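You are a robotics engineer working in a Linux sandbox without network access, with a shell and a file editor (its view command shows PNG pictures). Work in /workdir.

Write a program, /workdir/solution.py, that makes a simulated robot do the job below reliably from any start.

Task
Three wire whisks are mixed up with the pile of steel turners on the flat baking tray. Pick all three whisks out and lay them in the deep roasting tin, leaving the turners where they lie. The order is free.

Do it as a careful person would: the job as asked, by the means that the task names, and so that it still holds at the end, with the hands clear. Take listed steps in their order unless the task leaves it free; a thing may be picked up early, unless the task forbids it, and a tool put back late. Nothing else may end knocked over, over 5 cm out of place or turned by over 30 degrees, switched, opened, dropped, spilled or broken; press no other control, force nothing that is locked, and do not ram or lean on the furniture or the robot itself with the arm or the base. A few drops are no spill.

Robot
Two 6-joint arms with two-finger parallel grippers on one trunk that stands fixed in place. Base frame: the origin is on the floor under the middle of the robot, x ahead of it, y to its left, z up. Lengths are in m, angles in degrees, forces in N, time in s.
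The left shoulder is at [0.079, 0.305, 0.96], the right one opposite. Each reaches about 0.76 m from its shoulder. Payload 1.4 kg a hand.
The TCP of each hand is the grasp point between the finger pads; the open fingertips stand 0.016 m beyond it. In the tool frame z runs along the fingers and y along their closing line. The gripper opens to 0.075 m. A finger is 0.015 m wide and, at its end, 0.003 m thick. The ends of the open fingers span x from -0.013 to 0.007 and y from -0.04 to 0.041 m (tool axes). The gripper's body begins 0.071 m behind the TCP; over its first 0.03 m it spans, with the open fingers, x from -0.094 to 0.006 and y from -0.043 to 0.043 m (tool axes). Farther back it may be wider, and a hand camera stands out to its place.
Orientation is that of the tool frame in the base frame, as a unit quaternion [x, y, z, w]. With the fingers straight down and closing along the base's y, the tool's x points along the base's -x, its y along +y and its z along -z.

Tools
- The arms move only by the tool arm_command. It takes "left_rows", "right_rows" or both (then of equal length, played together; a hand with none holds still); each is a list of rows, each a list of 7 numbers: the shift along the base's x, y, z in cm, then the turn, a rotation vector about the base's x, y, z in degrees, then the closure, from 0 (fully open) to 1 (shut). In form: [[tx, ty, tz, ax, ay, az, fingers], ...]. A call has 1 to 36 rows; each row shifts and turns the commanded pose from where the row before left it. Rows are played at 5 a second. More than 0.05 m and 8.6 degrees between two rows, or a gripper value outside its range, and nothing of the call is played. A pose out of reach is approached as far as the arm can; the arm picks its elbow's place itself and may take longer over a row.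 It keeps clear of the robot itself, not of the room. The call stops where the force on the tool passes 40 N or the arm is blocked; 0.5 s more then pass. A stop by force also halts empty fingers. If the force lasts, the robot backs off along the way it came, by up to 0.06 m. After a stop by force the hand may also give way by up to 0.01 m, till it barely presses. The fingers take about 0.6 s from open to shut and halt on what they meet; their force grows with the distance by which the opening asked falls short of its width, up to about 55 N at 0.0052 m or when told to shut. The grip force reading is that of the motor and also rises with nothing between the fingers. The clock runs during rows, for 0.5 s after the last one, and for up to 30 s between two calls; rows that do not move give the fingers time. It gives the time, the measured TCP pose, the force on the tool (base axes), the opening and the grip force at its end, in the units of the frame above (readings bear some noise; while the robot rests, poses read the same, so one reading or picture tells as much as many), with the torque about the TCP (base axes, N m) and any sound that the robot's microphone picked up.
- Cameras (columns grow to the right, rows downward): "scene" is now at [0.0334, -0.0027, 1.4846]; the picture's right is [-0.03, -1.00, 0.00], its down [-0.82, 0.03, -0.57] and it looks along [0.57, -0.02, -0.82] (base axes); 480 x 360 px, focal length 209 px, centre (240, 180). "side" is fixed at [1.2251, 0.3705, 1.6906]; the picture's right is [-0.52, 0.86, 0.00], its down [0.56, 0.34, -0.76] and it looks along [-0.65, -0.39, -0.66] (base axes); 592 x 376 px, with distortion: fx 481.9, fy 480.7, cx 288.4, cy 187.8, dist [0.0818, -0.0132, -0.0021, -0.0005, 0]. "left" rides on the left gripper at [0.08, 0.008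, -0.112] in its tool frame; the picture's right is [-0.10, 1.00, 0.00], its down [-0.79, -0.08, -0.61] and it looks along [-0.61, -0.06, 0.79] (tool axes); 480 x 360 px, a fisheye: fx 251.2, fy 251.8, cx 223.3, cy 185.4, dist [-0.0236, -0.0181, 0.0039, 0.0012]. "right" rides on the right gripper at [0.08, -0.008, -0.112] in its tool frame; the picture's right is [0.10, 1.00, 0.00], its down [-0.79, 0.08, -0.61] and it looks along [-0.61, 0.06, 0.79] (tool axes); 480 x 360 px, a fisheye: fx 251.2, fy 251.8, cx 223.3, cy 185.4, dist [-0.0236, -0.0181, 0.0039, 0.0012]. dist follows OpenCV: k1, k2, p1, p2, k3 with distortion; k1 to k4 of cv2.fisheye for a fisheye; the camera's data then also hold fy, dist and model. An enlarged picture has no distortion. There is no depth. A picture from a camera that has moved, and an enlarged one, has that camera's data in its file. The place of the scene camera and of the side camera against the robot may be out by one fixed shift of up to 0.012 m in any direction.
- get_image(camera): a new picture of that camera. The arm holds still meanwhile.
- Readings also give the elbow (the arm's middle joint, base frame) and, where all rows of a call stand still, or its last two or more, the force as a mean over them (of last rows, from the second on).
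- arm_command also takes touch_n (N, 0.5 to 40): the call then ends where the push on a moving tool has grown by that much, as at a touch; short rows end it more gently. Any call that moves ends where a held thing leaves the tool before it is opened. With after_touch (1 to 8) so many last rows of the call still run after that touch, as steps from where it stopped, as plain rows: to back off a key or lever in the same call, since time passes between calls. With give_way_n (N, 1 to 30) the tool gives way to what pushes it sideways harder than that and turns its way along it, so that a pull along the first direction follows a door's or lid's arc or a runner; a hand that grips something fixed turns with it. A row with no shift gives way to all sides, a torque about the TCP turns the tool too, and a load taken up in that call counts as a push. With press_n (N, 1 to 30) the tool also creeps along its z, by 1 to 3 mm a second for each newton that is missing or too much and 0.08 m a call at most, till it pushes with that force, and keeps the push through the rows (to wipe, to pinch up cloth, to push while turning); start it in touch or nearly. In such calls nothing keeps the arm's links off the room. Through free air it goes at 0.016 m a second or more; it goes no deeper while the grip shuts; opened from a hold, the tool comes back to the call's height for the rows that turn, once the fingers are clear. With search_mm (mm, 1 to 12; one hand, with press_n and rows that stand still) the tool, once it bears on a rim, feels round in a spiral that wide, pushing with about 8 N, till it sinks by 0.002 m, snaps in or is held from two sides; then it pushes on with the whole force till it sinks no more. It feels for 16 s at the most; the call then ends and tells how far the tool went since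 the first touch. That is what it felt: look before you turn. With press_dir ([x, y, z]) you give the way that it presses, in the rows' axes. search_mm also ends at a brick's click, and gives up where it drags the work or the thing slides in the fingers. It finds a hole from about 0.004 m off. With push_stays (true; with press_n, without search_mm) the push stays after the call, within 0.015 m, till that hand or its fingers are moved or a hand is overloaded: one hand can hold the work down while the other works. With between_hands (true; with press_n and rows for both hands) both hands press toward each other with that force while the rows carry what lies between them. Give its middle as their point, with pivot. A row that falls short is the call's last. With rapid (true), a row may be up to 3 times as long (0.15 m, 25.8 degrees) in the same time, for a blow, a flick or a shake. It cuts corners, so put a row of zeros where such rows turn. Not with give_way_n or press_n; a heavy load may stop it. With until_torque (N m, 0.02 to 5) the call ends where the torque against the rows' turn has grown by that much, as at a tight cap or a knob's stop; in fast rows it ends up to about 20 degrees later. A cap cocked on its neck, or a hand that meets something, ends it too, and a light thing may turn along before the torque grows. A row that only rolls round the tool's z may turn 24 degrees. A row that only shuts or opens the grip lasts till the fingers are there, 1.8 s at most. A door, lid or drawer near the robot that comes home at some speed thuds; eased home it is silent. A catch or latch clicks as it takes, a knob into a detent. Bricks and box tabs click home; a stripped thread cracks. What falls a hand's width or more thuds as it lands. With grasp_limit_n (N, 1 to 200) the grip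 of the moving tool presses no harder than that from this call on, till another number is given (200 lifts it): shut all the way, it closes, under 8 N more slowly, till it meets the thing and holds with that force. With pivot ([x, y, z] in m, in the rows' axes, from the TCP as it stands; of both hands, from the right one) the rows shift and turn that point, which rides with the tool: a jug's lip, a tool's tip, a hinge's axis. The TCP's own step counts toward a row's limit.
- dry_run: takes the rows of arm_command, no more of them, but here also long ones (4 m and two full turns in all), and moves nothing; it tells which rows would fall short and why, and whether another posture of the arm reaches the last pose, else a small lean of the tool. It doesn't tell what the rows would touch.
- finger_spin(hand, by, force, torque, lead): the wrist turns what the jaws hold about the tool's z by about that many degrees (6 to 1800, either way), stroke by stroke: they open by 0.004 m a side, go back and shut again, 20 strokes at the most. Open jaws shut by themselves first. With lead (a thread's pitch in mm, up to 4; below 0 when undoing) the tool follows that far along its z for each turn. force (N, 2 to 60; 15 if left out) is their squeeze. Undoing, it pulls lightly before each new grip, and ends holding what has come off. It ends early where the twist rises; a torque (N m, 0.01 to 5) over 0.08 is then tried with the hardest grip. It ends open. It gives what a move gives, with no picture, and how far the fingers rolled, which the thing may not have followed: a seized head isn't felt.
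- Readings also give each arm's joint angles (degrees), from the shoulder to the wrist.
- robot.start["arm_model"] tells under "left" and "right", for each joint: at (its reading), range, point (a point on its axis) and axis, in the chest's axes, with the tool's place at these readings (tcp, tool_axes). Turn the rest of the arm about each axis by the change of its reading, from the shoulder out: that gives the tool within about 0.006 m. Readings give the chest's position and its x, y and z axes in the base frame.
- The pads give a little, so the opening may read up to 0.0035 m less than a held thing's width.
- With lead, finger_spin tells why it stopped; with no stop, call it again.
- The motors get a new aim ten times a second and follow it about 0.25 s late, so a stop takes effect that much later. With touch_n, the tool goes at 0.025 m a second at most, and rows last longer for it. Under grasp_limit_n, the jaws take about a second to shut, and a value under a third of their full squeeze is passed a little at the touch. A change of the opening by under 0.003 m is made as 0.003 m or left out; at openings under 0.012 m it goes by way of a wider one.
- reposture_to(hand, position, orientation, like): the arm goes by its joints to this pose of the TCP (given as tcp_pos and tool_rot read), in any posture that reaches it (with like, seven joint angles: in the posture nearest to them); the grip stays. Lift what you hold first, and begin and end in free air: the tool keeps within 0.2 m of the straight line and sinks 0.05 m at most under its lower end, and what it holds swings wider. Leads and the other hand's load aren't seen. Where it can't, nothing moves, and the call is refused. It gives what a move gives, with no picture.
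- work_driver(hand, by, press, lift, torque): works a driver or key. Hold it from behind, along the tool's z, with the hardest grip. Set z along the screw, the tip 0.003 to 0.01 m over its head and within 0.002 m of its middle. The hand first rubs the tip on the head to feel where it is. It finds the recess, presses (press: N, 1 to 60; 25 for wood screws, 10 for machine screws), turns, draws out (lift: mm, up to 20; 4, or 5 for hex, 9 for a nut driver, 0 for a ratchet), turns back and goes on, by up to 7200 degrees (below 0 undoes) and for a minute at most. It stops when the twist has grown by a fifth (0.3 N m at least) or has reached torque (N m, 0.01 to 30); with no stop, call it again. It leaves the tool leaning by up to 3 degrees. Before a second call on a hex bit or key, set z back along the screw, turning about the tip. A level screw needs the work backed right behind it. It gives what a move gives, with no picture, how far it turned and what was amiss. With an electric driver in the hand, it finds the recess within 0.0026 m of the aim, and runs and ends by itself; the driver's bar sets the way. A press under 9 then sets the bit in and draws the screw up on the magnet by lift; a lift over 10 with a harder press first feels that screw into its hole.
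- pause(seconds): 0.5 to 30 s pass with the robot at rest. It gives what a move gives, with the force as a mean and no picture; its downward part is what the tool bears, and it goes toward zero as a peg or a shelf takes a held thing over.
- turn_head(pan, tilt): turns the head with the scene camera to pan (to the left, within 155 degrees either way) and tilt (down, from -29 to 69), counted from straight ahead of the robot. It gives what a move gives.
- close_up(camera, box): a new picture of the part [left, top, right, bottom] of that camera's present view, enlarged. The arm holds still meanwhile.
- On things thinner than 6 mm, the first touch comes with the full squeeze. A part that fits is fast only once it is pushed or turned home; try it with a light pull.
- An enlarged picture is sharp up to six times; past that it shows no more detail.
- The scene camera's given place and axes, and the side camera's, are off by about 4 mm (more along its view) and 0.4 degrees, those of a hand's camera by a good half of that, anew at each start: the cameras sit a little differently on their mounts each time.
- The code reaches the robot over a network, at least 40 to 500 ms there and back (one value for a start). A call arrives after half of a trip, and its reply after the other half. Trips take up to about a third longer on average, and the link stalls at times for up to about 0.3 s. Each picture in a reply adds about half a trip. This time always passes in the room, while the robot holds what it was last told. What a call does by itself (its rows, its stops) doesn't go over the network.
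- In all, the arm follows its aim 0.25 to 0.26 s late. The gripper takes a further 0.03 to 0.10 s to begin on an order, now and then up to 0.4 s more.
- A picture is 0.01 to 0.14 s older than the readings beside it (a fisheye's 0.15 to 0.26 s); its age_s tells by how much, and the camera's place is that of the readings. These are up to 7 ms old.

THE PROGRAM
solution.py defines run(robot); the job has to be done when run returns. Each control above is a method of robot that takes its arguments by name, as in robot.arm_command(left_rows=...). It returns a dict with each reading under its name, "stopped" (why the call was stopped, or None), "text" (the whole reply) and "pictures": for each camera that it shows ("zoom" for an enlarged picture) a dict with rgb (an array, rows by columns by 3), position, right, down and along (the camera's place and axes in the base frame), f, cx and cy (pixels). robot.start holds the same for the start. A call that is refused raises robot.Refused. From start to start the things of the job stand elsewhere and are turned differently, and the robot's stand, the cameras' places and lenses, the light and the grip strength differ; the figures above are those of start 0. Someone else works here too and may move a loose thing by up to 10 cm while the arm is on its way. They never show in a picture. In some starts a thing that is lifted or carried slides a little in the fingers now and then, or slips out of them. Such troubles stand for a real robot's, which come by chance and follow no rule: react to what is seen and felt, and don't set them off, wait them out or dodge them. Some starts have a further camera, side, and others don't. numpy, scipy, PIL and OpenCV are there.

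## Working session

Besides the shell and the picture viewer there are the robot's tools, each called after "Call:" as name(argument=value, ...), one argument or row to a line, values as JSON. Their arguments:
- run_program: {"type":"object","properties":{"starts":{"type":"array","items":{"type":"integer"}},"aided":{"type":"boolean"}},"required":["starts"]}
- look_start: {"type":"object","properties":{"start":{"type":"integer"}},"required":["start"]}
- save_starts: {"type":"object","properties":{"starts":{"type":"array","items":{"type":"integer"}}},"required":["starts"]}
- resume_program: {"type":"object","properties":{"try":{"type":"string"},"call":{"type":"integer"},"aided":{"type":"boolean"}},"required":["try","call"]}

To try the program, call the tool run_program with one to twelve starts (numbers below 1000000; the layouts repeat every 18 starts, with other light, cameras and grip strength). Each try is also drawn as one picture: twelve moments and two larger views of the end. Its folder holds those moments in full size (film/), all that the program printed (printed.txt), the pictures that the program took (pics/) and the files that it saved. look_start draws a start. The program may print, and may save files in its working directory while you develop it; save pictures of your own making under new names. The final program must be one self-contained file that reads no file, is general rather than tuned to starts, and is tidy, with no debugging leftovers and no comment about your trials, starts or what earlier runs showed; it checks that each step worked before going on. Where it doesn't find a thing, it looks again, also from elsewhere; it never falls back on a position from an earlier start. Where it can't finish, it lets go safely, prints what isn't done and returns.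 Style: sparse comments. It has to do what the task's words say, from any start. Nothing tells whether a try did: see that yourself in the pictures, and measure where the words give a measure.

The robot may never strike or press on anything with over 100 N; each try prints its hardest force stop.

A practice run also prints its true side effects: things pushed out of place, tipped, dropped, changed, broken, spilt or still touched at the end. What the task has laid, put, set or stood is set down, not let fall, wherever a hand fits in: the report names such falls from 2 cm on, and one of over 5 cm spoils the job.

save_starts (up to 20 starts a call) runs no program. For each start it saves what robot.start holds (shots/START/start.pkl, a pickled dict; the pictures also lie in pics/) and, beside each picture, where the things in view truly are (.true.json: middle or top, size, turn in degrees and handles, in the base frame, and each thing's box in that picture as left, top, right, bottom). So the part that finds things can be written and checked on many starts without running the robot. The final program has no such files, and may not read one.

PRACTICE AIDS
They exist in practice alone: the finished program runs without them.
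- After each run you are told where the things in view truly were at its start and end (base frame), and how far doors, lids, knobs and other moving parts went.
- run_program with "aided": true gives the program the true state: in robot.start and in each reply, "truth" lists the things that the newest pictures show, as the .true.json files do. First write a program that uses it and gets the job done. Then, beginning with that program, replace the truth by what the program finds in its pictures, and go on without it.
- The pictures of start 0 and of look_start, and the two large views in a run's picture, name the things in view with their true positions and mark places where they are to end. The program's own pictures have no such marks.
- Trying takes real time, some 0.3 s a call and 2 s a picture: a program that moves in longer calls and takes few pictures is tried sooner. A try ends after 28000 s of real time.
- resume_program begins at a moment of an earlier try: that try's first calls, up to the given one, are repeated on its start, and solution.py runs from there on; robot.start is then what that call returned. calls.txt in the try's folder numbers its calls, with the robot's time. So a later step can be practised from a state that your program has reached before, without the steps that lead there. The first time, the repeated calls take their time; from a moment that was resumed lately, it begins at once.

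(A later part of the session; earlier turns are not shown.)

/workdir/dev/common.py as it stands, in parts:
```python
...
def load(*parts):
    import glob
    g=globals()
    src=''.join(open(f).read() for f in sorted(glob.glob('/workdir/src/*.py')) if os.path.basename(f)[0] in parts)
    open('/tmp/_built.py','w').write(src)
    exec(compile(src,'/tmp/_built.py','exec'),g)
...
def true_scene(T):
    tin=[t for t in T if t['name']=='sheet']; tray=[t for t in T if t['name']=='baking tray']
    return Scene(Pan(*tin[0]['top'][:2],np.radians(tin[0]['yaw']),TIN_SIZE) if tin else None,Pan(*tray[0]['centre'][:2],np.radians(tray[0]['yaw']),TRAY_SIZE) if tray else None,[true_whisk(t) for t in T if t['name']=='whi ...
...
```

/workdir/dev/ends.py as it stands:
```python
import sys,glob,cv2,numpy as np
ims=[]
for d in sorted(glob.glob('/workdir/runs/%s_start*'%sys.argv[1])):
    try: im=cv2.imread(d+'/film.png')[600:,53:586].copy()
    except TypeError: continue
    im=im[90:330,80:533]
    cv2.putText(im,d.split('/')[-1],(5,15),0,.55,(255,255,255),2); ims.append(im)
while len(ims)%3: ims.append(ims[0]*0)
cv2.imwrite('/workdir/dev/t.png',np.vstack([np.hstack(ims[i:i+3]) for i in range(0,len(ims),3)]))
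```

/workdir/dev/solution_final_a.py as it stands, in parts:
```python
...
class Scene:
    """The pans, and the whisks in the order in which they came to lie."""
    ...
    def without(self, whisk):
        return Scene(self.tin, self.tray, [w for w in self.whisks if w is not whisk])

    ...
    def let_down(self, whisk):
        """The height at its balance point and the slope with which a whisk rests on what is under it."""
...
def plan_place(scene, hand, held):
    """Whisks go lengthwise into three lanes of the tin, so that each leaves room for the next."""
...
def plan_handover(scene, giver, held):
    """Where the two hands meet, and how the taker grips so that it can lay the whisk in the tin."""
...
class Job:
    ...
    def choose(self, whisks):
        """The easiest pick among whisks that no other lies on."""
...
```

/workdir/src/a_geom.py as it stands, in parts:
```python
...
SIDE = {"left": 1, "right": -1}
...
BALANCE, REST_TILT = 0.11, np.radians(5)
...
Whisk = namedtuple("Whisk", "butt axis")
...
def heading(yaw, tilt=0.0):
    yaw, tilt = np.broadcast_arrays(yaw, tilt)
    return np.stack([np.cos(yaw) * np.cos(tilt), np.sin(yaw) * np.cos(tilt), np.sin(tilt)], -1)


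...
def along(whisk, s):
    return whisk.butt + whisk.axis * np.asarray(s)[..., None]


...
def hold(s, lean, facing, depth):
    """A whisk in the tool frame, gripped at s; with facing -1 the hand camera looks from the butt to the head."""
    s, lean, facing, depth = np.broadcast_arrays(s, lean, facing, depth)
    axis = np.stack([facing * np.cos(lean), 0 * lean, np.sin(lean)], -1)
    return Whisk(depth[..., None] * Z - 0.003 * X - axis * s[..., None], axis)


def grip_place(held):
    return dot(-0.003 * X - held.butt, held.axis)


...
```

View /workdir/dev/t.png

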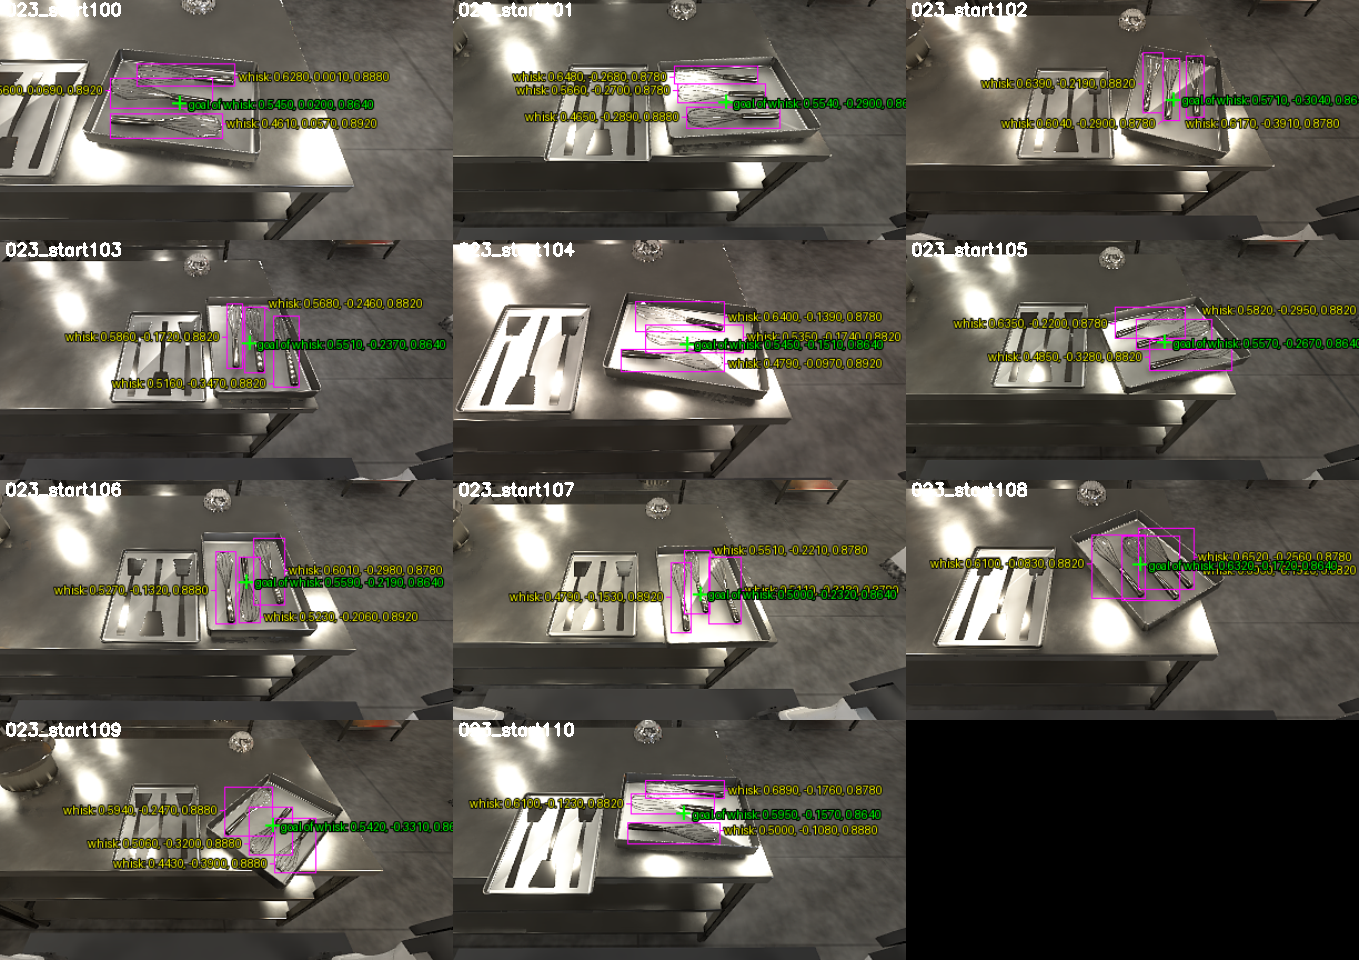

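Call:
run_program(
  starts=[24,42,60,111,112,113,115,116,117],
)

```text
start 24: the simulator could not run this start; take another

start 42: the simulator could not run this start; take another

start 60: the simulator could not run this start; take another

start 111: the simulator could not run this start; take another

start 112: the program ran to its end; ended at 317 s after 223 calls; force stops 0; side effects: none; picture: runs/024_start112/film.png
truly, at the start (base frame, m): whisk middle [0.591, 0.225, 0.895], turned -87.0 degrees; sheet top [0.691, -0.137, 0.864], turned -7.0 degrees; whisk middle [0.499, 0.217, 0.9], turned -90.0 degrees; whisk middle [0.393, 0.226, 0.896], turned -85.0 degrees; turner middle [0.505, 0.226, 0.87], turned -180.0 degrees; turner middle [0.505, 0.316, 0.87], turned 0.0 degrees; baking tray middle [0.515, 0.227, 0.87], turned 0.0 degrees; roasting tin middle [0.691, -0.137, 0.885], turned -7.0 degrees; turner middle [0.505, 0.136, 0.87], turned 0.0 degrees
truly, at the end (base frame, m): whisk middle [0.674, -0.132, 0.882], turned -15.0 degrees; sheet top [0.691, -0.137, 0.864], turned -7.0 degrees; whisk middle [0.685, -0.046, 0.882], turned -12.0 degrees; whisk middle [0.658, -0.23, 0.888], turned -22.0 degrees
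Setback: stopped in row 8 (left hand): the held thing left the tool; the commanded pose is now the measured one.
Setback: there is no way to bring the whisk to the tin.
Done: all three whisks lie in the tin.

start 113: the program ran to its end; ended at 266 s after 188 calls; force stops 0; side effects: none; picture: runs/024_start113/film.png
truly, at the start (base frame, m): whisk middle [0.591, 0.305, 0.895], turned -87.0 degrees; sheet top [0.553, -0.125, 0.864], turned 166.0 degrees; whisk middle [0.499, 0.297, 0.9], turned -90.0 degrees; whisk middle [0.394, 0.306, 0.896], turned -86.0 degrees; turner middle [0.505, 0.306, 0.87], turned -180.0 degrees; baking tray middle [0.515, 0.307, 0.87], turned 0.0 degrees; turner middle [0.505, 0.396, 0.87], turned 0.0 degrees; turner middle [0.505, 0.216, 0.87], turned 0.0 degrees; roasting tin middle [0.553, -0.125, 0.885], turned 166.0 degrees
truly, at the end (base frame, m): whisk middle [0.509, -0.114, 0.882], turned -18.0 degrees; sheet top [0.553, -0.125, 0.864], turned 166.0 degrees; whisk middle [0.582, -0.022, 0.882], turned -9.0 degrees; whisk middle [0.559, -0.203, 0.882], turned -15.0 degrees
Setback: stopped in row 5 (left hand): the held thing left the tool; the commanded pose is now the measured one.
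Done: all three whisks lie in the tin.

start 115: the program ran to its end; ended at 284 s after 164 calls; force stops 0; side effects: none; picture: runs/024_start115/film.png
truly, at the start (base frame, m): whisk middle [0.591, 0.485, 0.895], turned -87.0 degrees; sheet top [0.676, 0.116, 0.864], turned 13.0 degrees; whisk middle [0.498, 0.475, 0.9], turned -90.0 degrees; whisk middle [0.393, 0.486, 0.896], turned -85.0 degrees; turner middle [0.505, 0.486, 0.87], turned -180.0 degrees; turner middle [0.505, 0.576, 0.87], turned 0.0 degrees; baking tray middle [0.515, 0.487, 0.87], turned 0.0 degrees; turner middle [0.505, 0.396, 0.87], turned 0.0 degrees
truly, at the end (base frame, m): whisk middle [0.666, 0.005, 0.882], turned 7.0 degrees; sheet top [0.676, 0.116, 0.864], turned 13.0 degrees; whisk middle [0.633, 0.102, 0.882], turned 11.0 degrees; whisk middle [0.626, 0.177, 0.888], turned 3.0 degrees
Done: all three whisks lie in the tin.

start 116: the program ran to its end; ended at 340 s after 193 calls; force stops 0; side effects: none; picture: runs/024_start116/film.png
truly, at the start (base frame, m): whisk middle [0.591, 0.264, 0.895], turned -87.0 degrees; sheet top [0.532, -0.218, 0.864], turned -57.0 degrees; whisk middle [0.499, 0.257, 0.9], turned -90.0 degrees; whisk middle [0.394, 0.265, 0.896], turned -86.0 degrees; turner middle [0.505, 0.265, 0.87], turned -180.0 degrees; roasting tin middle [0.532, -0.218, 0.885], turned -57.0 degrees; turner middle [0.505, 0.355, 0.87], turned 0.0 degrees; baking tray middle [0.515, 0.266, 0.87], turned 0.0 degrees; turner middle [0.505, 0.175, 0.87], turned 0.0 degrees
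truly, at the end (base frame, m): whisk middle [0.636, -0.194, 0.878], turned -54.0 degrees; sheet top [0.532, -0.218, 0.864], turned -57.0 degrees; whisk middle [0.531, -0.203, 0.882], turned -64.0 degrees; whisk middle [0.499, -0.294, 0.882], turned -59.0 degrees
Setback: stopped in row 8 (left hand): the held thing left the tool; the commanded pose is now the measured one.
Done: all three whisks lie in the tin.

start 117: the program ran to its end; ended at 287 s after 161 calls; force stops 0; side effects: none; picture: runs/024_start117/film.png
truly, at the start (base frame, m): whisk middle [0.641, 0.293, 0.895], turned -87.0 degrees; sheet top [0.689, -0.145, 0.864], turned -34.0 degrees; whisk middle [0.55, 0.285, 0.9], turned -90.0 degrees; whisk middle [0.444, 0.294, 0.896], turned -85.0 degrees; turner middle [0.555, 0.294, 0.87], turned -180.0 degrees; baking tray middle [0.565, 0.295, 0.87], turned 0.0 degrees; turner middle [0.555, 0.384, 0.87], turned 0.0 degrees; turner middle [0.555, 0.204, 0.87], turned 0.0 degrees; roasting tin middle [0.689, -0.145, 0.885], turned -34.0 degrees
truly, at the end (base frame, m): whisk middle [0.715, -0.036, 0.882], turned -32.0 degrees; sheet top [0.689, -0.145, 0.864], turned -34.0 degrees; whisk middle [0.651, -0.115, 0.882], turned -39.0 degrees; whisk middle [0.622, -0.204, 0.888], turned -40.0 degrees
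Done: all three whisks lie in the tin.
```

```bash
cd /workdir && python dev/ends.py 024; python - <<'EOF'
import numpy as np
D={112:((0.691,-0.137,-7),[(0.674,-0.132,-15),(0.685,-0.046,-12),(0.658,-0.23,-22)]),
113:((0.553,-0.125,166),[(0.509,-0.114,-18),(0.582,-0.022,-9),(0.559,-0.203,-15)]),
115:((0.676,0.116,13),[(0.666,0.005,7),(0.633,0.102,11),(0.626,0.177,3)]),
116:((0.532,-0.218,-57),[(0.636,-0.194,-54),(0.531,-0.203,-64),(0.499,-0.294,-59)]),
117:((0.689,-0.145,-34),[(0.715,-0.036,-32),(0.651,-0.115,-39),(0.622,-0.204,-40)])}
for k,(t,W) in D.items():
    a=np.radians(t[2]);R=np.array([[np.cos(a),-np.sin(a)],[np.sin(a),np.cos(a)]]);o=[]
    for x,y,w in W:
        d=np.array([np.cos(np.radians(w)),np.sin(np.radians(w))])
        o.append(round(1000*min((np.array([.22,.16])-abs((np.array([x,y])+s*d-t[:2])@R)).min() for s in(-.147,.147))))
    print(k,'ends inside the wall by (mm)',o)
EOF
grep -v close_up runs/024_start112/calls.txt | tr '\n' ';' | cut -c1-3000; ls runs/024_start112/pics | grep -v json | tr '\n' ' ' | cut -c1-2500
```

```text
112 ends inside the wall by (mm) [57, 57, 26]
113 ends inside the wall by (mm) [28, 40, 48]
115 ends inside the wall by (mm) [39, 28, 40]
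116 ends inside the wall by (mm) [37, 61, 27]
117 ends inside the wall by (mm) [34, 25, 51]
1 1.7 s arm_command;2 6.0 s arm_command;3 7.2 s turn_head;4 7.2 s get_image;15 20.7 s arm_command;16 20.8 s get_image;18 23.7 s arm_command;19 23.7 s get_image;21 25.6 s arm_command;22 27.1 s arm_command;23 29.1 s arm_command;24 31.5 s arm_command;25 37.7 s arm_command;26 37.8 s get_image;28 46.3 s arm_command;29 46.3 s get_image;31 49.0 s arm_command;32 49.0 s get_image;34 51.9 s arm_command;35 52.8 s arm_command;36 54.3 s arm_command;37 55.7 s arm_command;38 57.5 s arm_command;39 64.3 s arm_command;40 65.0 s reposture_to;41 65.8 s arm_command;42 69.2 s arm_command;43 69.3 s get_image;48 71.9 s arm_command;49 73.3 s arm_command;50 74.6 s arm_command;51 76.4 s arm_command;52 82.4 s arm_command;53 83.2 s reposture_to;54 84.2 s turn_head;55 84.2 s get_image;66 97.9 s arm_command;67 97.9 s get_image;69 100.8 s arm_command;70 100.8 s get_image;72 102.7 s arm_command;73 104.0 s arm_command;74 106.5 s arm_command;75 108.0 s arm_command;76 109.2 s arm_command;77 116.4 s arm_command;78 117.2 s reposture_to;79 118.2 s turn_head;80 118.2 s get_image;91 131.2 s arm_command;92 131.2 s get_image;94 133.8 s arm_command;95 133.8 s get_image;97 135.7 s arm_command;98 137.2 s arm_command;99 139.4 s arm_command;100 141.3 s arm_command;101 148.2 s arm_command;102 148.2 s get_image;104 156.4 s arm_command;105 156.4 s get_image;107 159.1 s arm_command;108 159.2 s get_image;110 162.3 s arm_command;111 163.0 s arm_command;112 165.0 s arm_command;113 166.3 s arm_command;114 168.1 s arm_command;115 174.9 s arm_command;116 175.6 s reposture_to;117 176.8 s arm_command;118 180.2 s arm_command;119 180.3 s get_image;124 183.1 s arm_command;125 184.5 s arm_command;126 185.8 s arm_command;127 187.6 s arm_command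;128 194.5 s arm_command;129 195.2 s reposture_to;130 196.3 s turn_head;131 196.3 s get_image;142 209.3 s arm_command;143 209.3 s get_image;145 212.1 s arm_command;146 212.1 s get_image;148 213.7 s arm_command;149 214.6 s arm_command;150 216.1 s arm_command;151 218.3 s arm_command;152 220.6 s arm_command;153 222.4 s arm_command;154 224.5 s arm_command;155 225.9 s arm_command;156 227.2 s arm_command;157 229.0 s arm_command;158 236.4 s arm_command;159 237.2 s reposture_to;160 238.2 s turn_head;161 238.2 s get_image;172 251.5 s arm_command;173 251.6 s get_image;175 254.3 s arm_command;176 254.3 s get_image;178 256.1 s arm_command;179 257.7 s arm_command;180 259.6 s arm_command;181 261.7 s arm_command;182 268.6 s arm_command;183 268.6 s get_image;185 276.8 s arm_command;186 276.9 s get_image;188 279.5 s arm_command;189 279.6 s get_image;191 282.4 s arm_command;192 283.1 s arm_command;193 283.9 s arm_command;194 285.4 s arm_command;195 286.8 s arm_command;196 288.5 s arm_command;197 295.3 s arm_command;198 296.1 s reposture_to;199 296.9 s arm_command;200 299.9 s arm_command;201 299.9 s get_image;206 302.6 s arm_command;207 303.9 s arm_command;208 305.3 s arm_command;209 307.1 s arm_command;210 314.7 s arm_command;211 315.4 s reposture_to;212 316.5 s turn_head;213 316.5 s get_
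000_left.png 000_right.png 000_scene.png 000_side.png 005_scene.png 006_zoom.png 007_zoom.png 008_zoom.png 009_zoom.png 010_zoom.png 011_zoom.png 012_zoom.png 013_zoom.png 014_zoom.png 015_zoom.png 018_left.png 019_zoom.png 021_left.png 022_zoom.png 030_scene.png 031_zoom.png 034_right.png 035_zoom.png 037_right.png 038_zoom.png 051_scene.png 052_zoom.png 053_zoom.png 054_zoom.png 055_zoom.png 065_scene.png 066_zoom.png 067_zoom.png 068_zoom.png 069_zoom.png 070_zoom.png 071_zoom.png 072_zoom.png 073_zoom.png 074_zoom.png 075_zoom.png 078_left.png 079_zoom.png 081_left.png 082_zoom.png 093_scene.png 094_zoom.png 095_zoom.png 096_zoom.png 097_zoom.png 098_zoom.png 099_zoom.png 100_zoom.png 101_zoom.png 102_zoom.png 103_zoom.png 106_left.png 107_zoom.png 109_left.png 110_zoom.png 118_scene.png 119_zoom.png 122_right.png 123_zoom.png 125_right.png 126_zoom.png 138_scene.png 139_zoom.png 140_zoom.png 141_zoom.png 142_zoom.png 151_scene.png 152_zoom.png 153_zoom.png 154_zoom.png 155_zoom.png 156_zoom.png 157_zoom.png 158_zoom.png 159_zoom.png 160_zoom.png 161_zoom.png 164_left.png 165_zoom.png 167_left.png 168_zoom.png 184_scene.png 185_zoom.png 186_zoom.png 187_zoom.png 188_zoom.png 189_zoom.png 190_zoom.png 191_zoom.png 192_zoom.png 193_zoom.png 194_zoom.png 197_left.png 198_zoom.png 200_left.png 201_zoom.png 208_scene.png 209_zoom.png 211_right.png 212_zoom.png 214_right.png 215_zoom.png 228_scene.png 229_zoom.png 230_zoom.png 231_zoom.png 232_zoom.png 241_scene.png 242_zoom.png 243_zoom.png 244_zoom.png 245_zoom.png 246_zoom.png 247_zoom.png 248_zoom.png 249_zoom.png 250_zoom.png 251_zoom.png 
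```

View /workdir/dev/t.png

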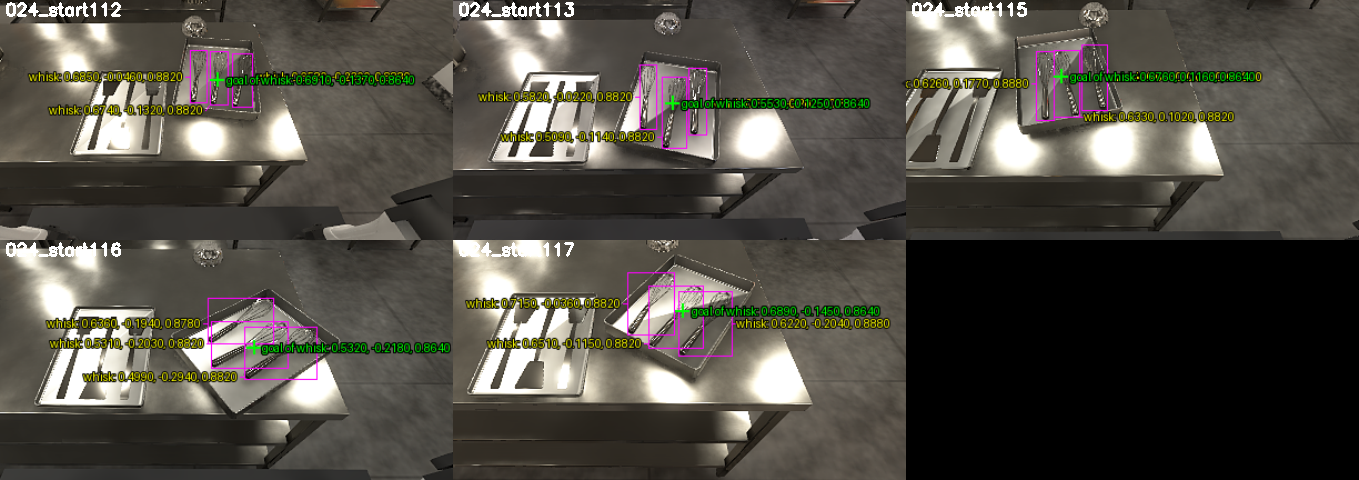

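View /workdir/runs/024_start112/film.png

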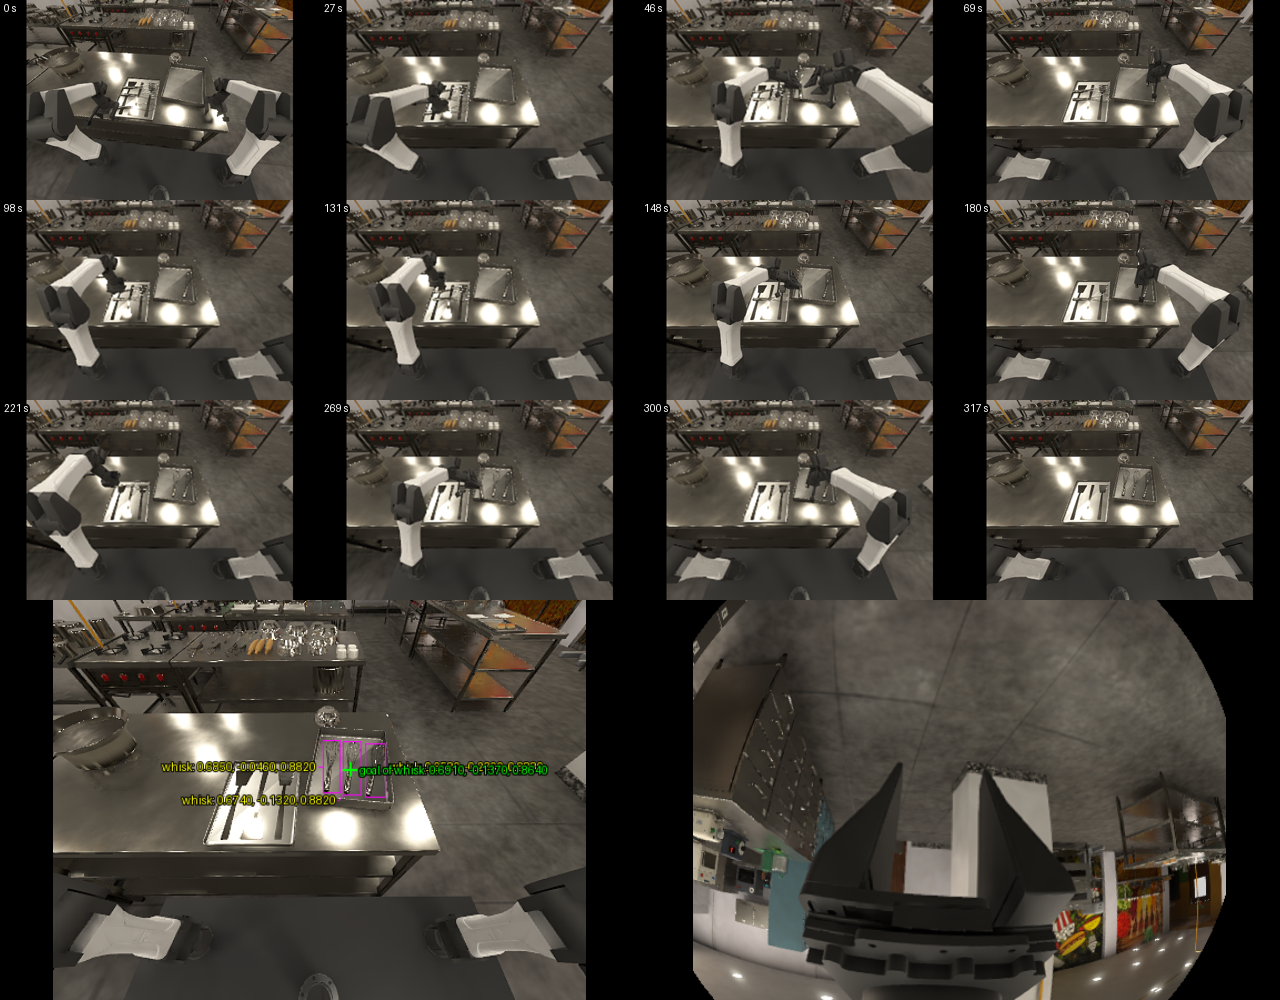

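```bash
cd /workdir && dev/build.sh src/e_job.py dev/recorder.py dev/debug.py && python -c "import solution"
```

```text
(no output)
```

Call:
run_program(
  starts=[105,112],
  aided=true,
)

```text
start 105: the program ran to its end; ended at 269 s after 173 calls; force stops 0; side effects: none; picture: runs/025_start105/film.png
truly, at the start (base frame, m): whisk middle [0.641, 0.17, 0.895], turned -87.0 degrees; sheet top [0.557, -0.267, 0.864], turned -74.0 degrees; whisk middle [0.548, 0.163, 0.9], turned -90.0 degrees; whisk middle [0.443, 0.171, 0.896], turned -85.0 degrees; roasting tin middle [0.557, -0.267, 0.885], turned -74.0 degrees; turner middle [0.555, 0.171, 0.87], turned -180.0 degrees; turner middle [0.555, 0.261, 0.87], turned 0.0 degrees; baking tray middle [0.565, 0.172, 0.87], turned 0.0 degrees; turner middle [0.555, 0.081, 0.87], turned 0.0 degrees
truly, at the end (base frame, m): whisk middle [0.662, -0.269, 0.882], turned -78.0 degrees; sheet top [0.557, -0.267, 0.864], turned -74.0 degrees; whisk middle [0.566, -0.283, 0.882], turned -78.0 degrees; whisk middle [0.493, -0.317, 0.882], turned -76.0 degrees
Done: all three whisks lie in the tin.

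start 112: the program ran to its end; ended at 242 s after 167 calls; force stops 0; side effects: none; picture: runs/025_start112/film.png
truly, at the start (base frame, m): whisk middle [0.591, 0.225, 0.895], turned -87.0 degrees; sheet top [0.691, -0.137, 0.864], turned -7.0 degrees; whisk middle [0.499, 0.217, 0.9], turned -90.0 degrees; whisk middle [0.393, 0.226, 0.896], turned -85.0 degrees; turner middle [0.505, 0.226, 0.87], turned -180.0 degrees; turner middle [0.505, 0.316, 0.87], turned 0.0 degrees; baking tray middle [0.515, 0.227, 0.87], turned 0.0 degrees; roasting tin middle [0.691, -0.137, 0.885], turned -7.0 degrees; turner middle [0.505, 0.136, 0.87], turned 0.0 degrees
truly, at the end (base frame, m): whisk middle [0.685, -0.054, 0.882], turned -16.0 degrees; sheet top [0.691, -0.137, 0.864], turned -7.0 degrees; whisk middle [0.679, -0.149, 0.888], turned -22.0 degrees; whisk middle [0.674, -0.225, 0.882], turned -15.0 degrees
Done: all three whisks lie in the tin.
```

```bash
cd /workdir && cp dev/solution_final_a.py solution.py; for s in 105 112; do echo == $s; grep -E "choose|grip left 0 |FAILED|reach left|set down|centre|handed" runs/025_start$s/events.txt | cut -c1-170; done
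```

```text
== 105
t6 c14 choose ('left', 0.1, '(0.443 0.170 0.895 y-85 t5)', 's0.093', 'ax', [-1.0, 0.0, 0.0], 'roll5')
t25 c20 centre (0.445 0.170 0.895 y-83 t5) d1 [2.25]
t27 c21 reach left [ 1. -1.  1.] lag [ 2. -1.  6.] F [-2.8, 1.0, 1.1]
t29 c22 grip left 0 0.0195 F [-0.6, 0.0, 1.8]
t68 c40 handed over cost0.9 taken s0.039 [-0.94  0.    0.34] roll50
t83 c52 set down right cost0.8 (0.482 -0.326 0.888 y-75 t5)
t92 c67 choose ('left', 0.3, '(0.548 0.148 0.895 y-91 t5)', 's0.093', 'ax', [-1.0, 0.0, 0.0], 'roll15')
t112 c73 centre (0.548 0.147 0.895 y-88 t5) d3 [2.21]
t114 c74 reach left [ 0.  0. -1.] lag [1. 1. 6.] F [-8.9, 2.3, -0.5]
t116 c75 grip left 0 0.0187 F [-0.8, 0.6, 1.1]
t156 c93 handed over cost1.9 taken s0.039 [-0.94  0.    0.34] roll50
t170 c105 set down right cost1.8 (0.563 -0.285 0.888 y-75 t5)
t179 c120 choose ('left', 0.9, '(0.638 0.168 0.895 y-87 t5)', 's0.093', 'ax', [-1.0, 0.0, 0.0], 'roll25')
t198 c126 centre (0.642 0.170 0.895 y-83 t5) d2 [1.97]
t200 c127 reach left [ 0. -1.  3.] lag [-1.  0.  7.] F [-3.5, 0.7, 1.0]
t202 c128 grip left 0 0.0169 F [-1.0, 0.3, 0.6]
t241 c146 handed over cost3.1 taken s0.039 [-0.94  0.    0.34] roll50
t255 c158 set down right cost3.0 (0.655 -0.278 0.888 y-74 t5)
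t265 c173 choose None
== 112
t6 c14 choose ('left', 0.0, '(0.405 0.231 0.895 y-84 t5)', 's0.093', 'ax', [-1.0, 0.0, 0.0], 'roll5')
t23 c20 centre (0.394 0.230 0.895 y-82 t5) d2 [2.21]
t25 c21 reach left [ 0. -1. -0.] lag [ 3. -0.  4.] F [0.6, 1.0, 0.7]
t26 c22 grip left 0 0.0196 F [0.6, 0.6, 2.5]
t65 c40 handed over cost0.7 taken s0.039 [-0.94  0.    0.34] roll50
t74 c50 set down right cost0.7 (0.660 -0.218 0.888 y-7 t5)
t83 c65 choose ('left', 0.2, '(0.512 0.211 0.895 y-90 t4)', 's0.093', 'ax', [-1.0, 0.0, 0.0], 'roll10')
t101 c71 centre (0.496 0.210 0.895 y-87 t5) d2 [2.18]
t103 c72 reach left [-0.  1.  1.] lag [2. 1. 7.] F [0.1, 0.6, 2.1]
t104 c73 grip left 0 0.0196 F [-2.7, 1.3, 1.1]
t142 c91 handed over cost1.0 taken s0.039 [-0.94  0.    0.34] roll50
t152 c101 set down right cost0.9 (0.670 -0.128 0.888 y-7 t5)
t162 c116 choose ('left', 0.6, '(0.604 0.230 0.895 y-86 t5)', 's0.093', 'ax', [-1.0, 0.0, 0.0], 'roll20')
t178 c122 centre (0.586 0.229 0.895 y-83 t5) d3 [1.93]
t180 c123 reach left [ 0. -1.  2.] lag [2. 1. 8.] F [2.0, 0.3, 2.2]
t182 c124 grip left 0 0.017 F [-5.2, 1.2, -0.7]
t220 c142 handed over cost2.1 taken s0.039 [-0.94  0.    0.34] roll50
t230 c152 set down right cost2.0 (0.679 -0.054 0.888 y-7 t5)
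t240 c167 choose None
```

```bash
cd /workdir && cat dev/t20.py; cat dev/common.py | head -60
```

```text
exec(open('/workdir/dev/common.py').read()); load('a','b','c','d','e')
def desc(hand,pose,held):
    w=in_base(pose,held); return 'z%.2f t%.0f sag%.1f sl%.0f'%(pose.p[2],np.degrees(np.arcsin(w.axis[2])),sag_cost(pose,held),joint_slack(inverse(hand,pose)))
def rt(sc,hand,a,b,held):
    P=plan_route(sc,hand,a,b,held); w=in_base(P,held)
    return '[z%.2f-%.2f sag%.1f x%.2f]'%(P.p[:,2].min(),P.p[:,2].max(),sag_cost(P,held).max(),along(w,NECK)[:,0].min())
for st in range(int(sys.argv[1]),18,2):
    if st==6: continue
    sc=true_scene(json.load(open(f'shots/{st}/pics/000_scene.true.json'))['things'])
    if not sc.tin or not sc.tray: print(st,'incomplete'); continue
    W=sc.whisks; sc.whisks=[]
    for w in W:
        h,sl=sc.let_down(w); a=heading(np.arctan2(w.axis[1],w.axis[0]),np.arctan(sl)); m=along(w,BALANCE); m[2]=h
        sc.whisks.append(Whisk(m-BALANCE*a,a))
    j=Job.__new__(Job); j.scene=sc; j.failures=[]; out=[]
    for k in range(len(W)):
        p=j.choose([w for w in j.scene.whisks if not j.scene.in_tin(w)]); j.scene=j.scene.without(p.whisk)
        pl=plan_place(j.scene,p.hand,p.held); ho=plan_handover(j.scene,p.hand,p.held)
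        hand,held=p.hand,p.held
        a=aloft(hand,plan_lift(hand,p.pose),held)
        s='%s%.1f dir%.0f ho%.1f  lift %s'%(hand[0],p.cost,pl.cost,ho.cost,desc(hand,a,held))
        if pl.cost>=HANDOVER_COST+2 and ho.cost+HANDOVER_COST<pl.cost:
            s+=' '+rt(j.scene,hand,a,ho.giver_pose,held)+' H '+desc(hand,ho.giver_pose,held)
            a=tool_pose(in_base(ho.giver_pose,held),ho.taken,ho.roll); hand,held=OTHER[hand],ho.taken
            s+=' T '+desc(hand,a,held); a=aloft(hand,a,held)
            pl=plan_place(j.scene,hand,held)
        b=aloft(hand,pl.above,held); s+=' '+rt(j.scene,hand,a,b,held)+' above '+desc(hand,b,held)
        j.scene.whisks.append(pl.whisk); print(st,s,flush=True)
import json,os,pickle,time,sys
def load(*parts):
    import glob
    g=globals()
    src=''.join(open(f).read() for f in sorted(glob.glob('/workdir/src/*.py')) if os.path.basename(f)[0] in parts)
    open('/tmp/_built.py','w').write(src)
    exec(compile(src,'/tmp/_built.py','exec'),g)
def true_whisk(t):
    tilt=np.radians(t['tilt']); a=heading(np.radians(t['yaw']),tilt); c=np.array(t['centre'])
    return Whisk(c-a*LENGTH/2,a)
def true_scene(T):
    tin=[t for t in T if t['name']=='sheet']; tray=[t for t in T if t['name']=='baking tray']
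    return Scene(Pan(*tin[0]['top'][:2],np.radians(tin[0]['yaw']),TIN_SIZE) if tin else None,Pan(*tray[0]['centre'][:2],np.radians(tray[0]['yaw']),TRAY_SIZE) if tray else None,[true_whisk(t) for t in T if t['name']=='whisk'])
def load_mosaic(d):
    c,g,m=pickle.load(open(d+'/mosaic.pkl','rb')); cam=Camera.__new__(Camera); cam.__dict__=c
    L=pickle.load(open(d+'/log.pkl','rb'))
    return cam,g.astype(np.float32),m,true_scene(L['pics'][-1]['truth']+[t for t in L['start_truth'] if t['name']=='baking tray'])
def load_log(d):
    import glob
    L=pickle.load(open(d+'/log.pkl','rb'))
    F=[f for f in sorted(glob.glob(d+'/pics/*.png')) if not os.path.basename(f).startswith('000')]
    F.sort(key=lambda f:int(os.path.basename(f).split('_')[0]))
    assert len(F)==len(L['pics']),(len(F),len(L['pics']))
    for e,f in zip(L['pics'],F): e['file']=f
    return L
def picture(e): return dict(e['pic'],rgb=cv2.imread(e['file'])[:,:,::-1])
def show(g): return cv2.cvtColor(np.clip((g/20)**2-8,0,255).astype(np.uint8),cv2.COLOR_GRAY2BGR)
def tile(ims,nc,out='/workdir/dev/t.png',sc=1):
    h=max(i.shape[0] for i in ims); w=max(i.shape[1] for i in ims)
    ims=[np.pad(i,((0,h-i.shape[0]),(0,w-i.shape[1]),(0,0))) for i in ims]
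    while len(ims)%nc: ims.append(ims[0]*0)
    M=np.vstack([np.hstack(ims[i:i+nc]) for i in range(0,len(ims),nc)])
    cv2.imwrite(out,M if sc==1 else cv2.resize(M,None,fx=sc,fy=sc,interpolation=cv2.INTER_AREA))
def pline(im,cam,P,col,S=1):
    cv2.polylines(im,[np.round(((cam.project(P)+.5)*S-.5)*16).clip(-1e6,1e6).astype(np.int32)],False,col,1,cv2.LINE_AA,4)
def draw_whisk(im,cam,w,col,S=1):
    n=unit(np.cross(w.axis,w.butt-cam.position))
    for s in(np.linspace(0,NECK,20),np.linspace(NECK,LENGTH,30)):
        P=along(w,s); r=radius(s)[:,None]
        pline(im,cam,np.concatenate([P+r*n,(P-r*n)[::-1],(P+r*n)[:1]]),col,S)
def draw_pan(im,cam,pan,col,S=1):
    a,b,h=pan.size; P=np.array([[1,1],[1,-1],[-1,-1],[-1,1],[1,1]])*[a/2,b/2]
    P=np.concatenate([np.linspace(p,q,20) for p,q in zip(P,P[1:])])
    pline(im,cam,from_pan(pan,np.c_[P,np.full(len(P),TABLE+h)]),col,S)

def state_pose(st,h): return Pose(np.array(st[h+'_tcp_pos']),Rotation.from_quat(st[h+'_tool_rot']).as_matrix())
def hand_view(e):
    p=picture(e); cam=Camera(p); h=e['cam']; pose=state_pose(e['state'],h)
    v,u=np.indices((360,480))
    ok=~own_hand(cam,pose,e["state"][h+"_grip_width"],p["rgb"].shape[:2])
    return View(cam,grey(p['rgb']),ok),pose
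def cue_str(v,f): return ' '.join('%2d'%(x[0]*100) for x in whisk_cues(v,Whisk(f.butt[None],f.axis[None])).values())

def load_run(d):
    L=load_log(d); F=pickle.load(open(d+'/fits.pkl','rb'))
    for e in L['pics']: e['fits']=[]
    for k,g,r,s in F['fits']: L['pics'][k]['fits'].append((Whisk(*g),Whisk(*r),s))
    return L
def head_looks(L,tag=None):
    out=[]
```

```bash
cd /workdir && cat > dev/t31.py <<'EOF'
exec(open('/workdir/dev/common.py').read()); load('a','b','c','d','e')
# every whisk as the last one (two already in the tin), after 0..3 failed grips: can the chosen grip be delivered?
for st in range(int(sys.argv[1]),18,2):
    if st==6: continue
    sc=true_scene(json.load(open(f'shots/{st}/pics/000_scene.true.json'))['things'])
    if not sc.tin or not sc.tray: print(st,'incomplete'); continue
    W=sc.whisks; sc.whisks=[]; V=[]
    for w in W:
        h,sl=sc.let_down(w); a=heading(np.arctan2(w.axis[1],w.axis[0]),np.arctan(sl)); m=along(w,BALANCE); m[2]=h
        V.append(Whisk(m-BALANCE*a,a))
    for k in range(2):
        sc.whisks.append(min((plan_place(sc,h,hold(0.04,0.35,-1,0.002)) for h in SIDE),key=lambda p:p.cost).whisk)
    for w in V:
        j=Job.__new__(Job); j.scene=Scene(sc.tin,sc.tray,sc.whisks+[w]); j.failures=[]; out=[]; t0=time.time()
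        for k in range(4):
            p=j.choose([w]); rest=j.scene.without(w)
            pl=plan_place(rest,p.hand,p.held); ho=plan_handover(rest,p.hand,p.held).cost if pl.cost>=6 else np.nan
            out.append('%s%s s%.3f c%.0f d%.0f h%.0f'%(p.hand[0],'+-'[int(p.held.axis[0]<0)],grip_place(p.held),p.cost,pl.cost,ho)+(' NOWAY' if pl.cost>=1000 and ho>=990 else ''))
            j.failures.append(p.pose)
        print(st,' | '.join(out),'%.1fs'%(time.time()-t0),flush=True)
EOF
(OMP_NUM_THREADS=1 python dev/t31.py 0 > /tmp/a.txt 2>&1 & OMP_NUM_THREADS=1 python dev/t31.py 1 > /tmp/b.txt 2>&1; wait); sort -n /tmp/a.txt /tmp/b.txt
```

```text
0 l- s0.093 c0 d1000 h1 | l- s0.060 c3 d1000 h1001 NOWAY | l- s0.093 c4 d1000 h1 | l- s0.035 c5 d1000 h2 3.3s
0 l- s0.093 c0 d1000 h1 | l- s0.060 c3 d1000 h1001 NOWAY | l- s0.093 c4 d1000 h1 | l- s0.035 c5 d1000 h3 5.4s
0 l- s0.093 c0 d1000 h1 | l- s0.060 c3 d1000 h1001 NOWAY | l- s0.093 c4 d1000 h1 | l- s0.035 c6 d1000 h2 3.3s
1 l- s0.093 c0 d1000 h0 | l- s0.060 c3 d1000 h1000 NOWAY | l- s0.093 c4 d1000 h0 | l- s0.035 c5 d1000 h2 4.3s
1 l- s0.093 c1 d1000 h0 | l- s0.059 c4 d1000 h1000 NOWAY | l- s0.093 c5 d1000 h0 | l- s0.035 c6 d1000 h2 3.4s
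1 r+ s0.094 c5 d2 hnan | l- s0.060 c3 d1000 h1000 NOWAY | r+ s0.094 c8 d2 hnan | l- s0.035 c5 d1000 h2 2.3s
2 l- s0.093 c0 d1000 h4 | l- s0.060 c3 d1000 h1003 NOWAY | l- s0.093 c4 d1000 h4 | l- s0.035 c5 d1000 h4 3.1s
2 l- s0.093 c0 d1000 h4 | l- s0.060 c3 d1000 h1003 NOWAY | l- s0.093 c4 d1000 h4 | l- s0.035 c5 d1000 h5 3.7s
2 l- s0.093 c0 d1000 h4 | l- s0.060 c3 d1000 h1003 NOWAY | l- s0.093 c4 d1000 h4 | l- s0.035 c5 d1000 h5 5.1s
3 l- s0.093 c0 d1000 h0 | l- s0.060 c3 d15 h1000 | l- s0.093 c4 d1000 h0 | l- s0.035 c5 d11 h1 3.5s
3 l- s0.093 c1 d12 h0 | l- s0.059 c4 d8 h1000 | l- s0.093 c5 d12 h0 | l- s0.035 c6 d10 h1 3.8s
3 r+ s0.094 c5 d2 hnan | l- s0.060 c3 d15 h1000 | r+ s0.094 c8 d2 hnan | l- s0.035 c5 d11 h2 2.3s
4 l- s0.093 c0 d1000 h2 | l- s0.060 c3 d1000 h1003 NOWAY | l- s0.093 c4 d1000 h2 | l- s0.035 c5 d1000 h5 3.6s
4 l- s0.093 c0 d1000 h2 | l- s0.060 c3 d1000 h1003 NOWAY | l- s0.093 c4 d1000 h2 | l- s0.035 c5 d1000 h6 3.4s
4 l- s0.093 c1 d1000 h2 | l- s0.060 c3 d1000 h1003 NOWAY | l- s0.093 c4 d1000 h2 | l- s0.035 c5 d1000 h5 3.7s
5 l- s0.093 c0 d8 h0 | l- s0.060 c3 d6 hnan | l- s0.093 c4 d8 h0 | l- s0.035 c5 d5 hnan 2.1s
5 l- s0.093 c0 d8 h0 | l- s0.060 c3 d6 hnan | l- s0.093 c4 d8 h0 | l- s0.035 c5 d5 hnan 2.3s
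5 l- s0.093 c1 d8 h0 | l- s0.060 c3 d5 hnan | l- s0.093 c4 d8 h0 | l- s0.035 c6 d4 hnan 2.0s
7 l- s0.092 c2 d1000 h3 | l- s0.092 c5 d1000 h3 | l+ s0.035 c7 d1000 h10 | l+ s0.060 c8 d1000 h16 3.4s
7 l- s0.092 c2 d1000 h3 | l- s0.092 c5 d1000 h3 | l- s0.059 c6 d1000 h1009 NOWAY | l- s0.092 c8 d1000 h3 4.3s
7 l- s0.093 c1 d1000 h3 | l- s0.093 c4 d1000 h3 | l- s0.060 c5 d1000 h1009 NOWAY | l- s0.036 c7 d1000 h1009 NOWAY 4.8s
8 l- s0.093 c0 d1000 h2 | l- s0.060 c3 d1000 h1002 NOWAY | l- s0.093 c4 d1000 h2 | l- s0.035 c5 d1000 h3 3.0s
8 l- s0.093 c0 d1000 h2 | l- s0.060 c3 d1000 h1002 NOWAY | l- s0.093 c4 d1000 h2 | l- s0.035 c5 d1000 h3 3.1s
8 l- s0.093 c0 d1000 h2 | l- s0.060 c3 d1000 h1002 NOWAY | l- s0.093 c4 d1000 h2 | l- s0.035 c5 d1000 h3 3.1s
9 l- s0.093 c0 d1000 h5 | l- s0.060 c3 d1000 h1006 NOWAY | l- s0.093 c4 d1000 h5 | l- s0.035 c5 d1000 h7 3.0s
9 l- s0.093 c0 d1000 h5 | l- s0.060 c3 d1000 h1006 NOWAY | l- s0.093 c4 d1000 h5 | l- s0.035 c5 d1000 h7 3.0s
9 l- s0.093 c1 d1000 h5 | l- s0.060 c4 d1000 h1006 NOWAY | l- s0.093 c4 d1000 h5 | l- s0.035 c6 d1000 h7 3.0s
10 l- s0.092 c1 d8 h3 | l- s0.092 c4 d8 h3 | l- s0.059 c6 d12 h1002 | l- s0.092 c8 d8 h3 3.2s
10 l- s0.093 c1 d8 h2 | l- s0.060 c4 d8 h1002 | l- s0.093 c4 d8 h2 | l- s0.036 c6 d8 h1002 3.0s
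10 l- s0.093 c1 d8 h2 | l- s0.093 c4 d8 h2 | l- s0.059 c5 d12 h1002 | l- s0.093 c7 d8 h2 3.0s
11 l- s0.093 c0 d1000 h4 | l- s0.060 c3 d1000 h1002 NOWAY | l- s0.093 c4 d1000 h4 | l- s0.035 c5 d1000 h4 3.9s
11 l- s0.093 c1 d1000 h4 | l- s0.060 c3 d1000 h1002 NOWAY | l- s0.093 c4 d1000 h4 | l- s0.035 c6 d1000 h4 3.3s
11 r+ s0.094 c5 d2 hnan | l- s0.060 c2 d1000 h1002 NOWAY | r+ s0.094 c8 d2 hnan | l- s0.035 c5 d1000 h4 2.2s
12 l- s0.093 c0 d1000 h0 | l- s0.060 c3 d1000 h1000 NOWAY | l- s0.093 c4 d1000 h0 | l- s0.035 c5 d1000 h2 3.4s
12 l- s0.093 c0 d1000 h0 | l- s0.060 c3 d1000 h1000 NOWAY | l- s0.093 c4 d1000 h0 | l- s0.035 c5 d1000 h2 4.2s
12 l- s0.093 c1 d1000 h0 | l- s0.060 c3 d1000 h1000 NOWAY | l- s0.093 c4 d1000 h0 | l- s0.035 c6 d10 h1 3.9s
13 l- s0.093 c0 d1000 h0 | l- s0.060 c3 d1000 h1000 NOWAY | l- s0.093 c4 d1000 h0 | l- s0.035 c5 d1000 h2 3.2s
13 l- s0.093 c0 d1000 h0 | l- s0.060 c3 d1000 h1000 NOWAY | l- s0.093 c4 d1000 h0 | l- s0.035 c5 d1000 h2 3.4s
13 l- s0.093 c1 d1000 h0 | l- s0.060 c3 d1000 h1000 NOWAY | l- s0.093 c4 d1000 h0 | l- s0.035 c6 d1000 h1 3.7s
14 l- s0.093 c0 d56 h2 | l- s0.060 c3 d37 h1002 | l- s0.093 c4 d56 h2 | l- s0.035 c5 d32 h3 3.3s
14 l- s0.093 c0 d56 h2 | l- s0.060 c3 d37 h1002 | l- s0.093 c4 d56 h2 | l- s0.035 c5 d32 h3 3.3s
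14 l- s0.093 c1 d56 h2 | l- s0.060 c3 d36 h1002 | l- s0.093 c4 d56 h2 | l- s0.035 c6 d30 h3 3.1s
15 l- s0.093 c0 d1000 h3 | l- s0.060 c3 d1000 h1002 NOWAY | l- s0.093 c4 d1000 h3 | l- s0.035 c5 d1000 h4 3.1s
15 l- s0.093 c0 d1000 h3 | l- s0.060 c3 d1000 h1002 NOWAY | l- s0.093 c4 d1000 h3 | l- s0.035 c5 d1000 h4 3.5s
15 l- s0.093 c1 d1000 h3 | l- s0.060 c4 d1000 h1002 NOWAY | l- s0.093 c4 d1000 h3 | l- s0.035 c6 d1000 h3 3.2s
16 l- s0.093 c0 d1000 h0 | l- s0.060 c3 d9 h1000 | l- s0.093 c4 d1000 h0 | l- s0.035 c5 d7 h2 3.3s
16 l- s0.093 c0 d1000 h0 | l- s0.060 c3 d9 h1000 | l- s0.093 c4 d1000 h0 | l- s0.035 c5 d7 h2 3.4s
16 l- s0.093 c1 d1000 h0 | l- s0.060 c3 d6 hnan | l- s0.093 c4 d1000 h0 | l- s0.035 c6 d5 hnan 2.3s
17 l- s0.093 c0 d4 hnan | l- s0.060 c3 d3 hnan | l- s0.093 c4 d4 hnan | l- s0.035 c5 d4 hnan 1.2s
17 l- s0.093 c0 d4 hnan | l- s0.060 c3 d3 hnan | l- s0.093 c4 d4 hnan | l- s0.035 c5 d4 hnan 1.2s
17 l- s0.093 c1 d3 hnan | l- s0.060 c3 d2 hnan | l- s0.093 c4 d3 hnan | l- s0.035 c5 d3 hnan 0.9s
```

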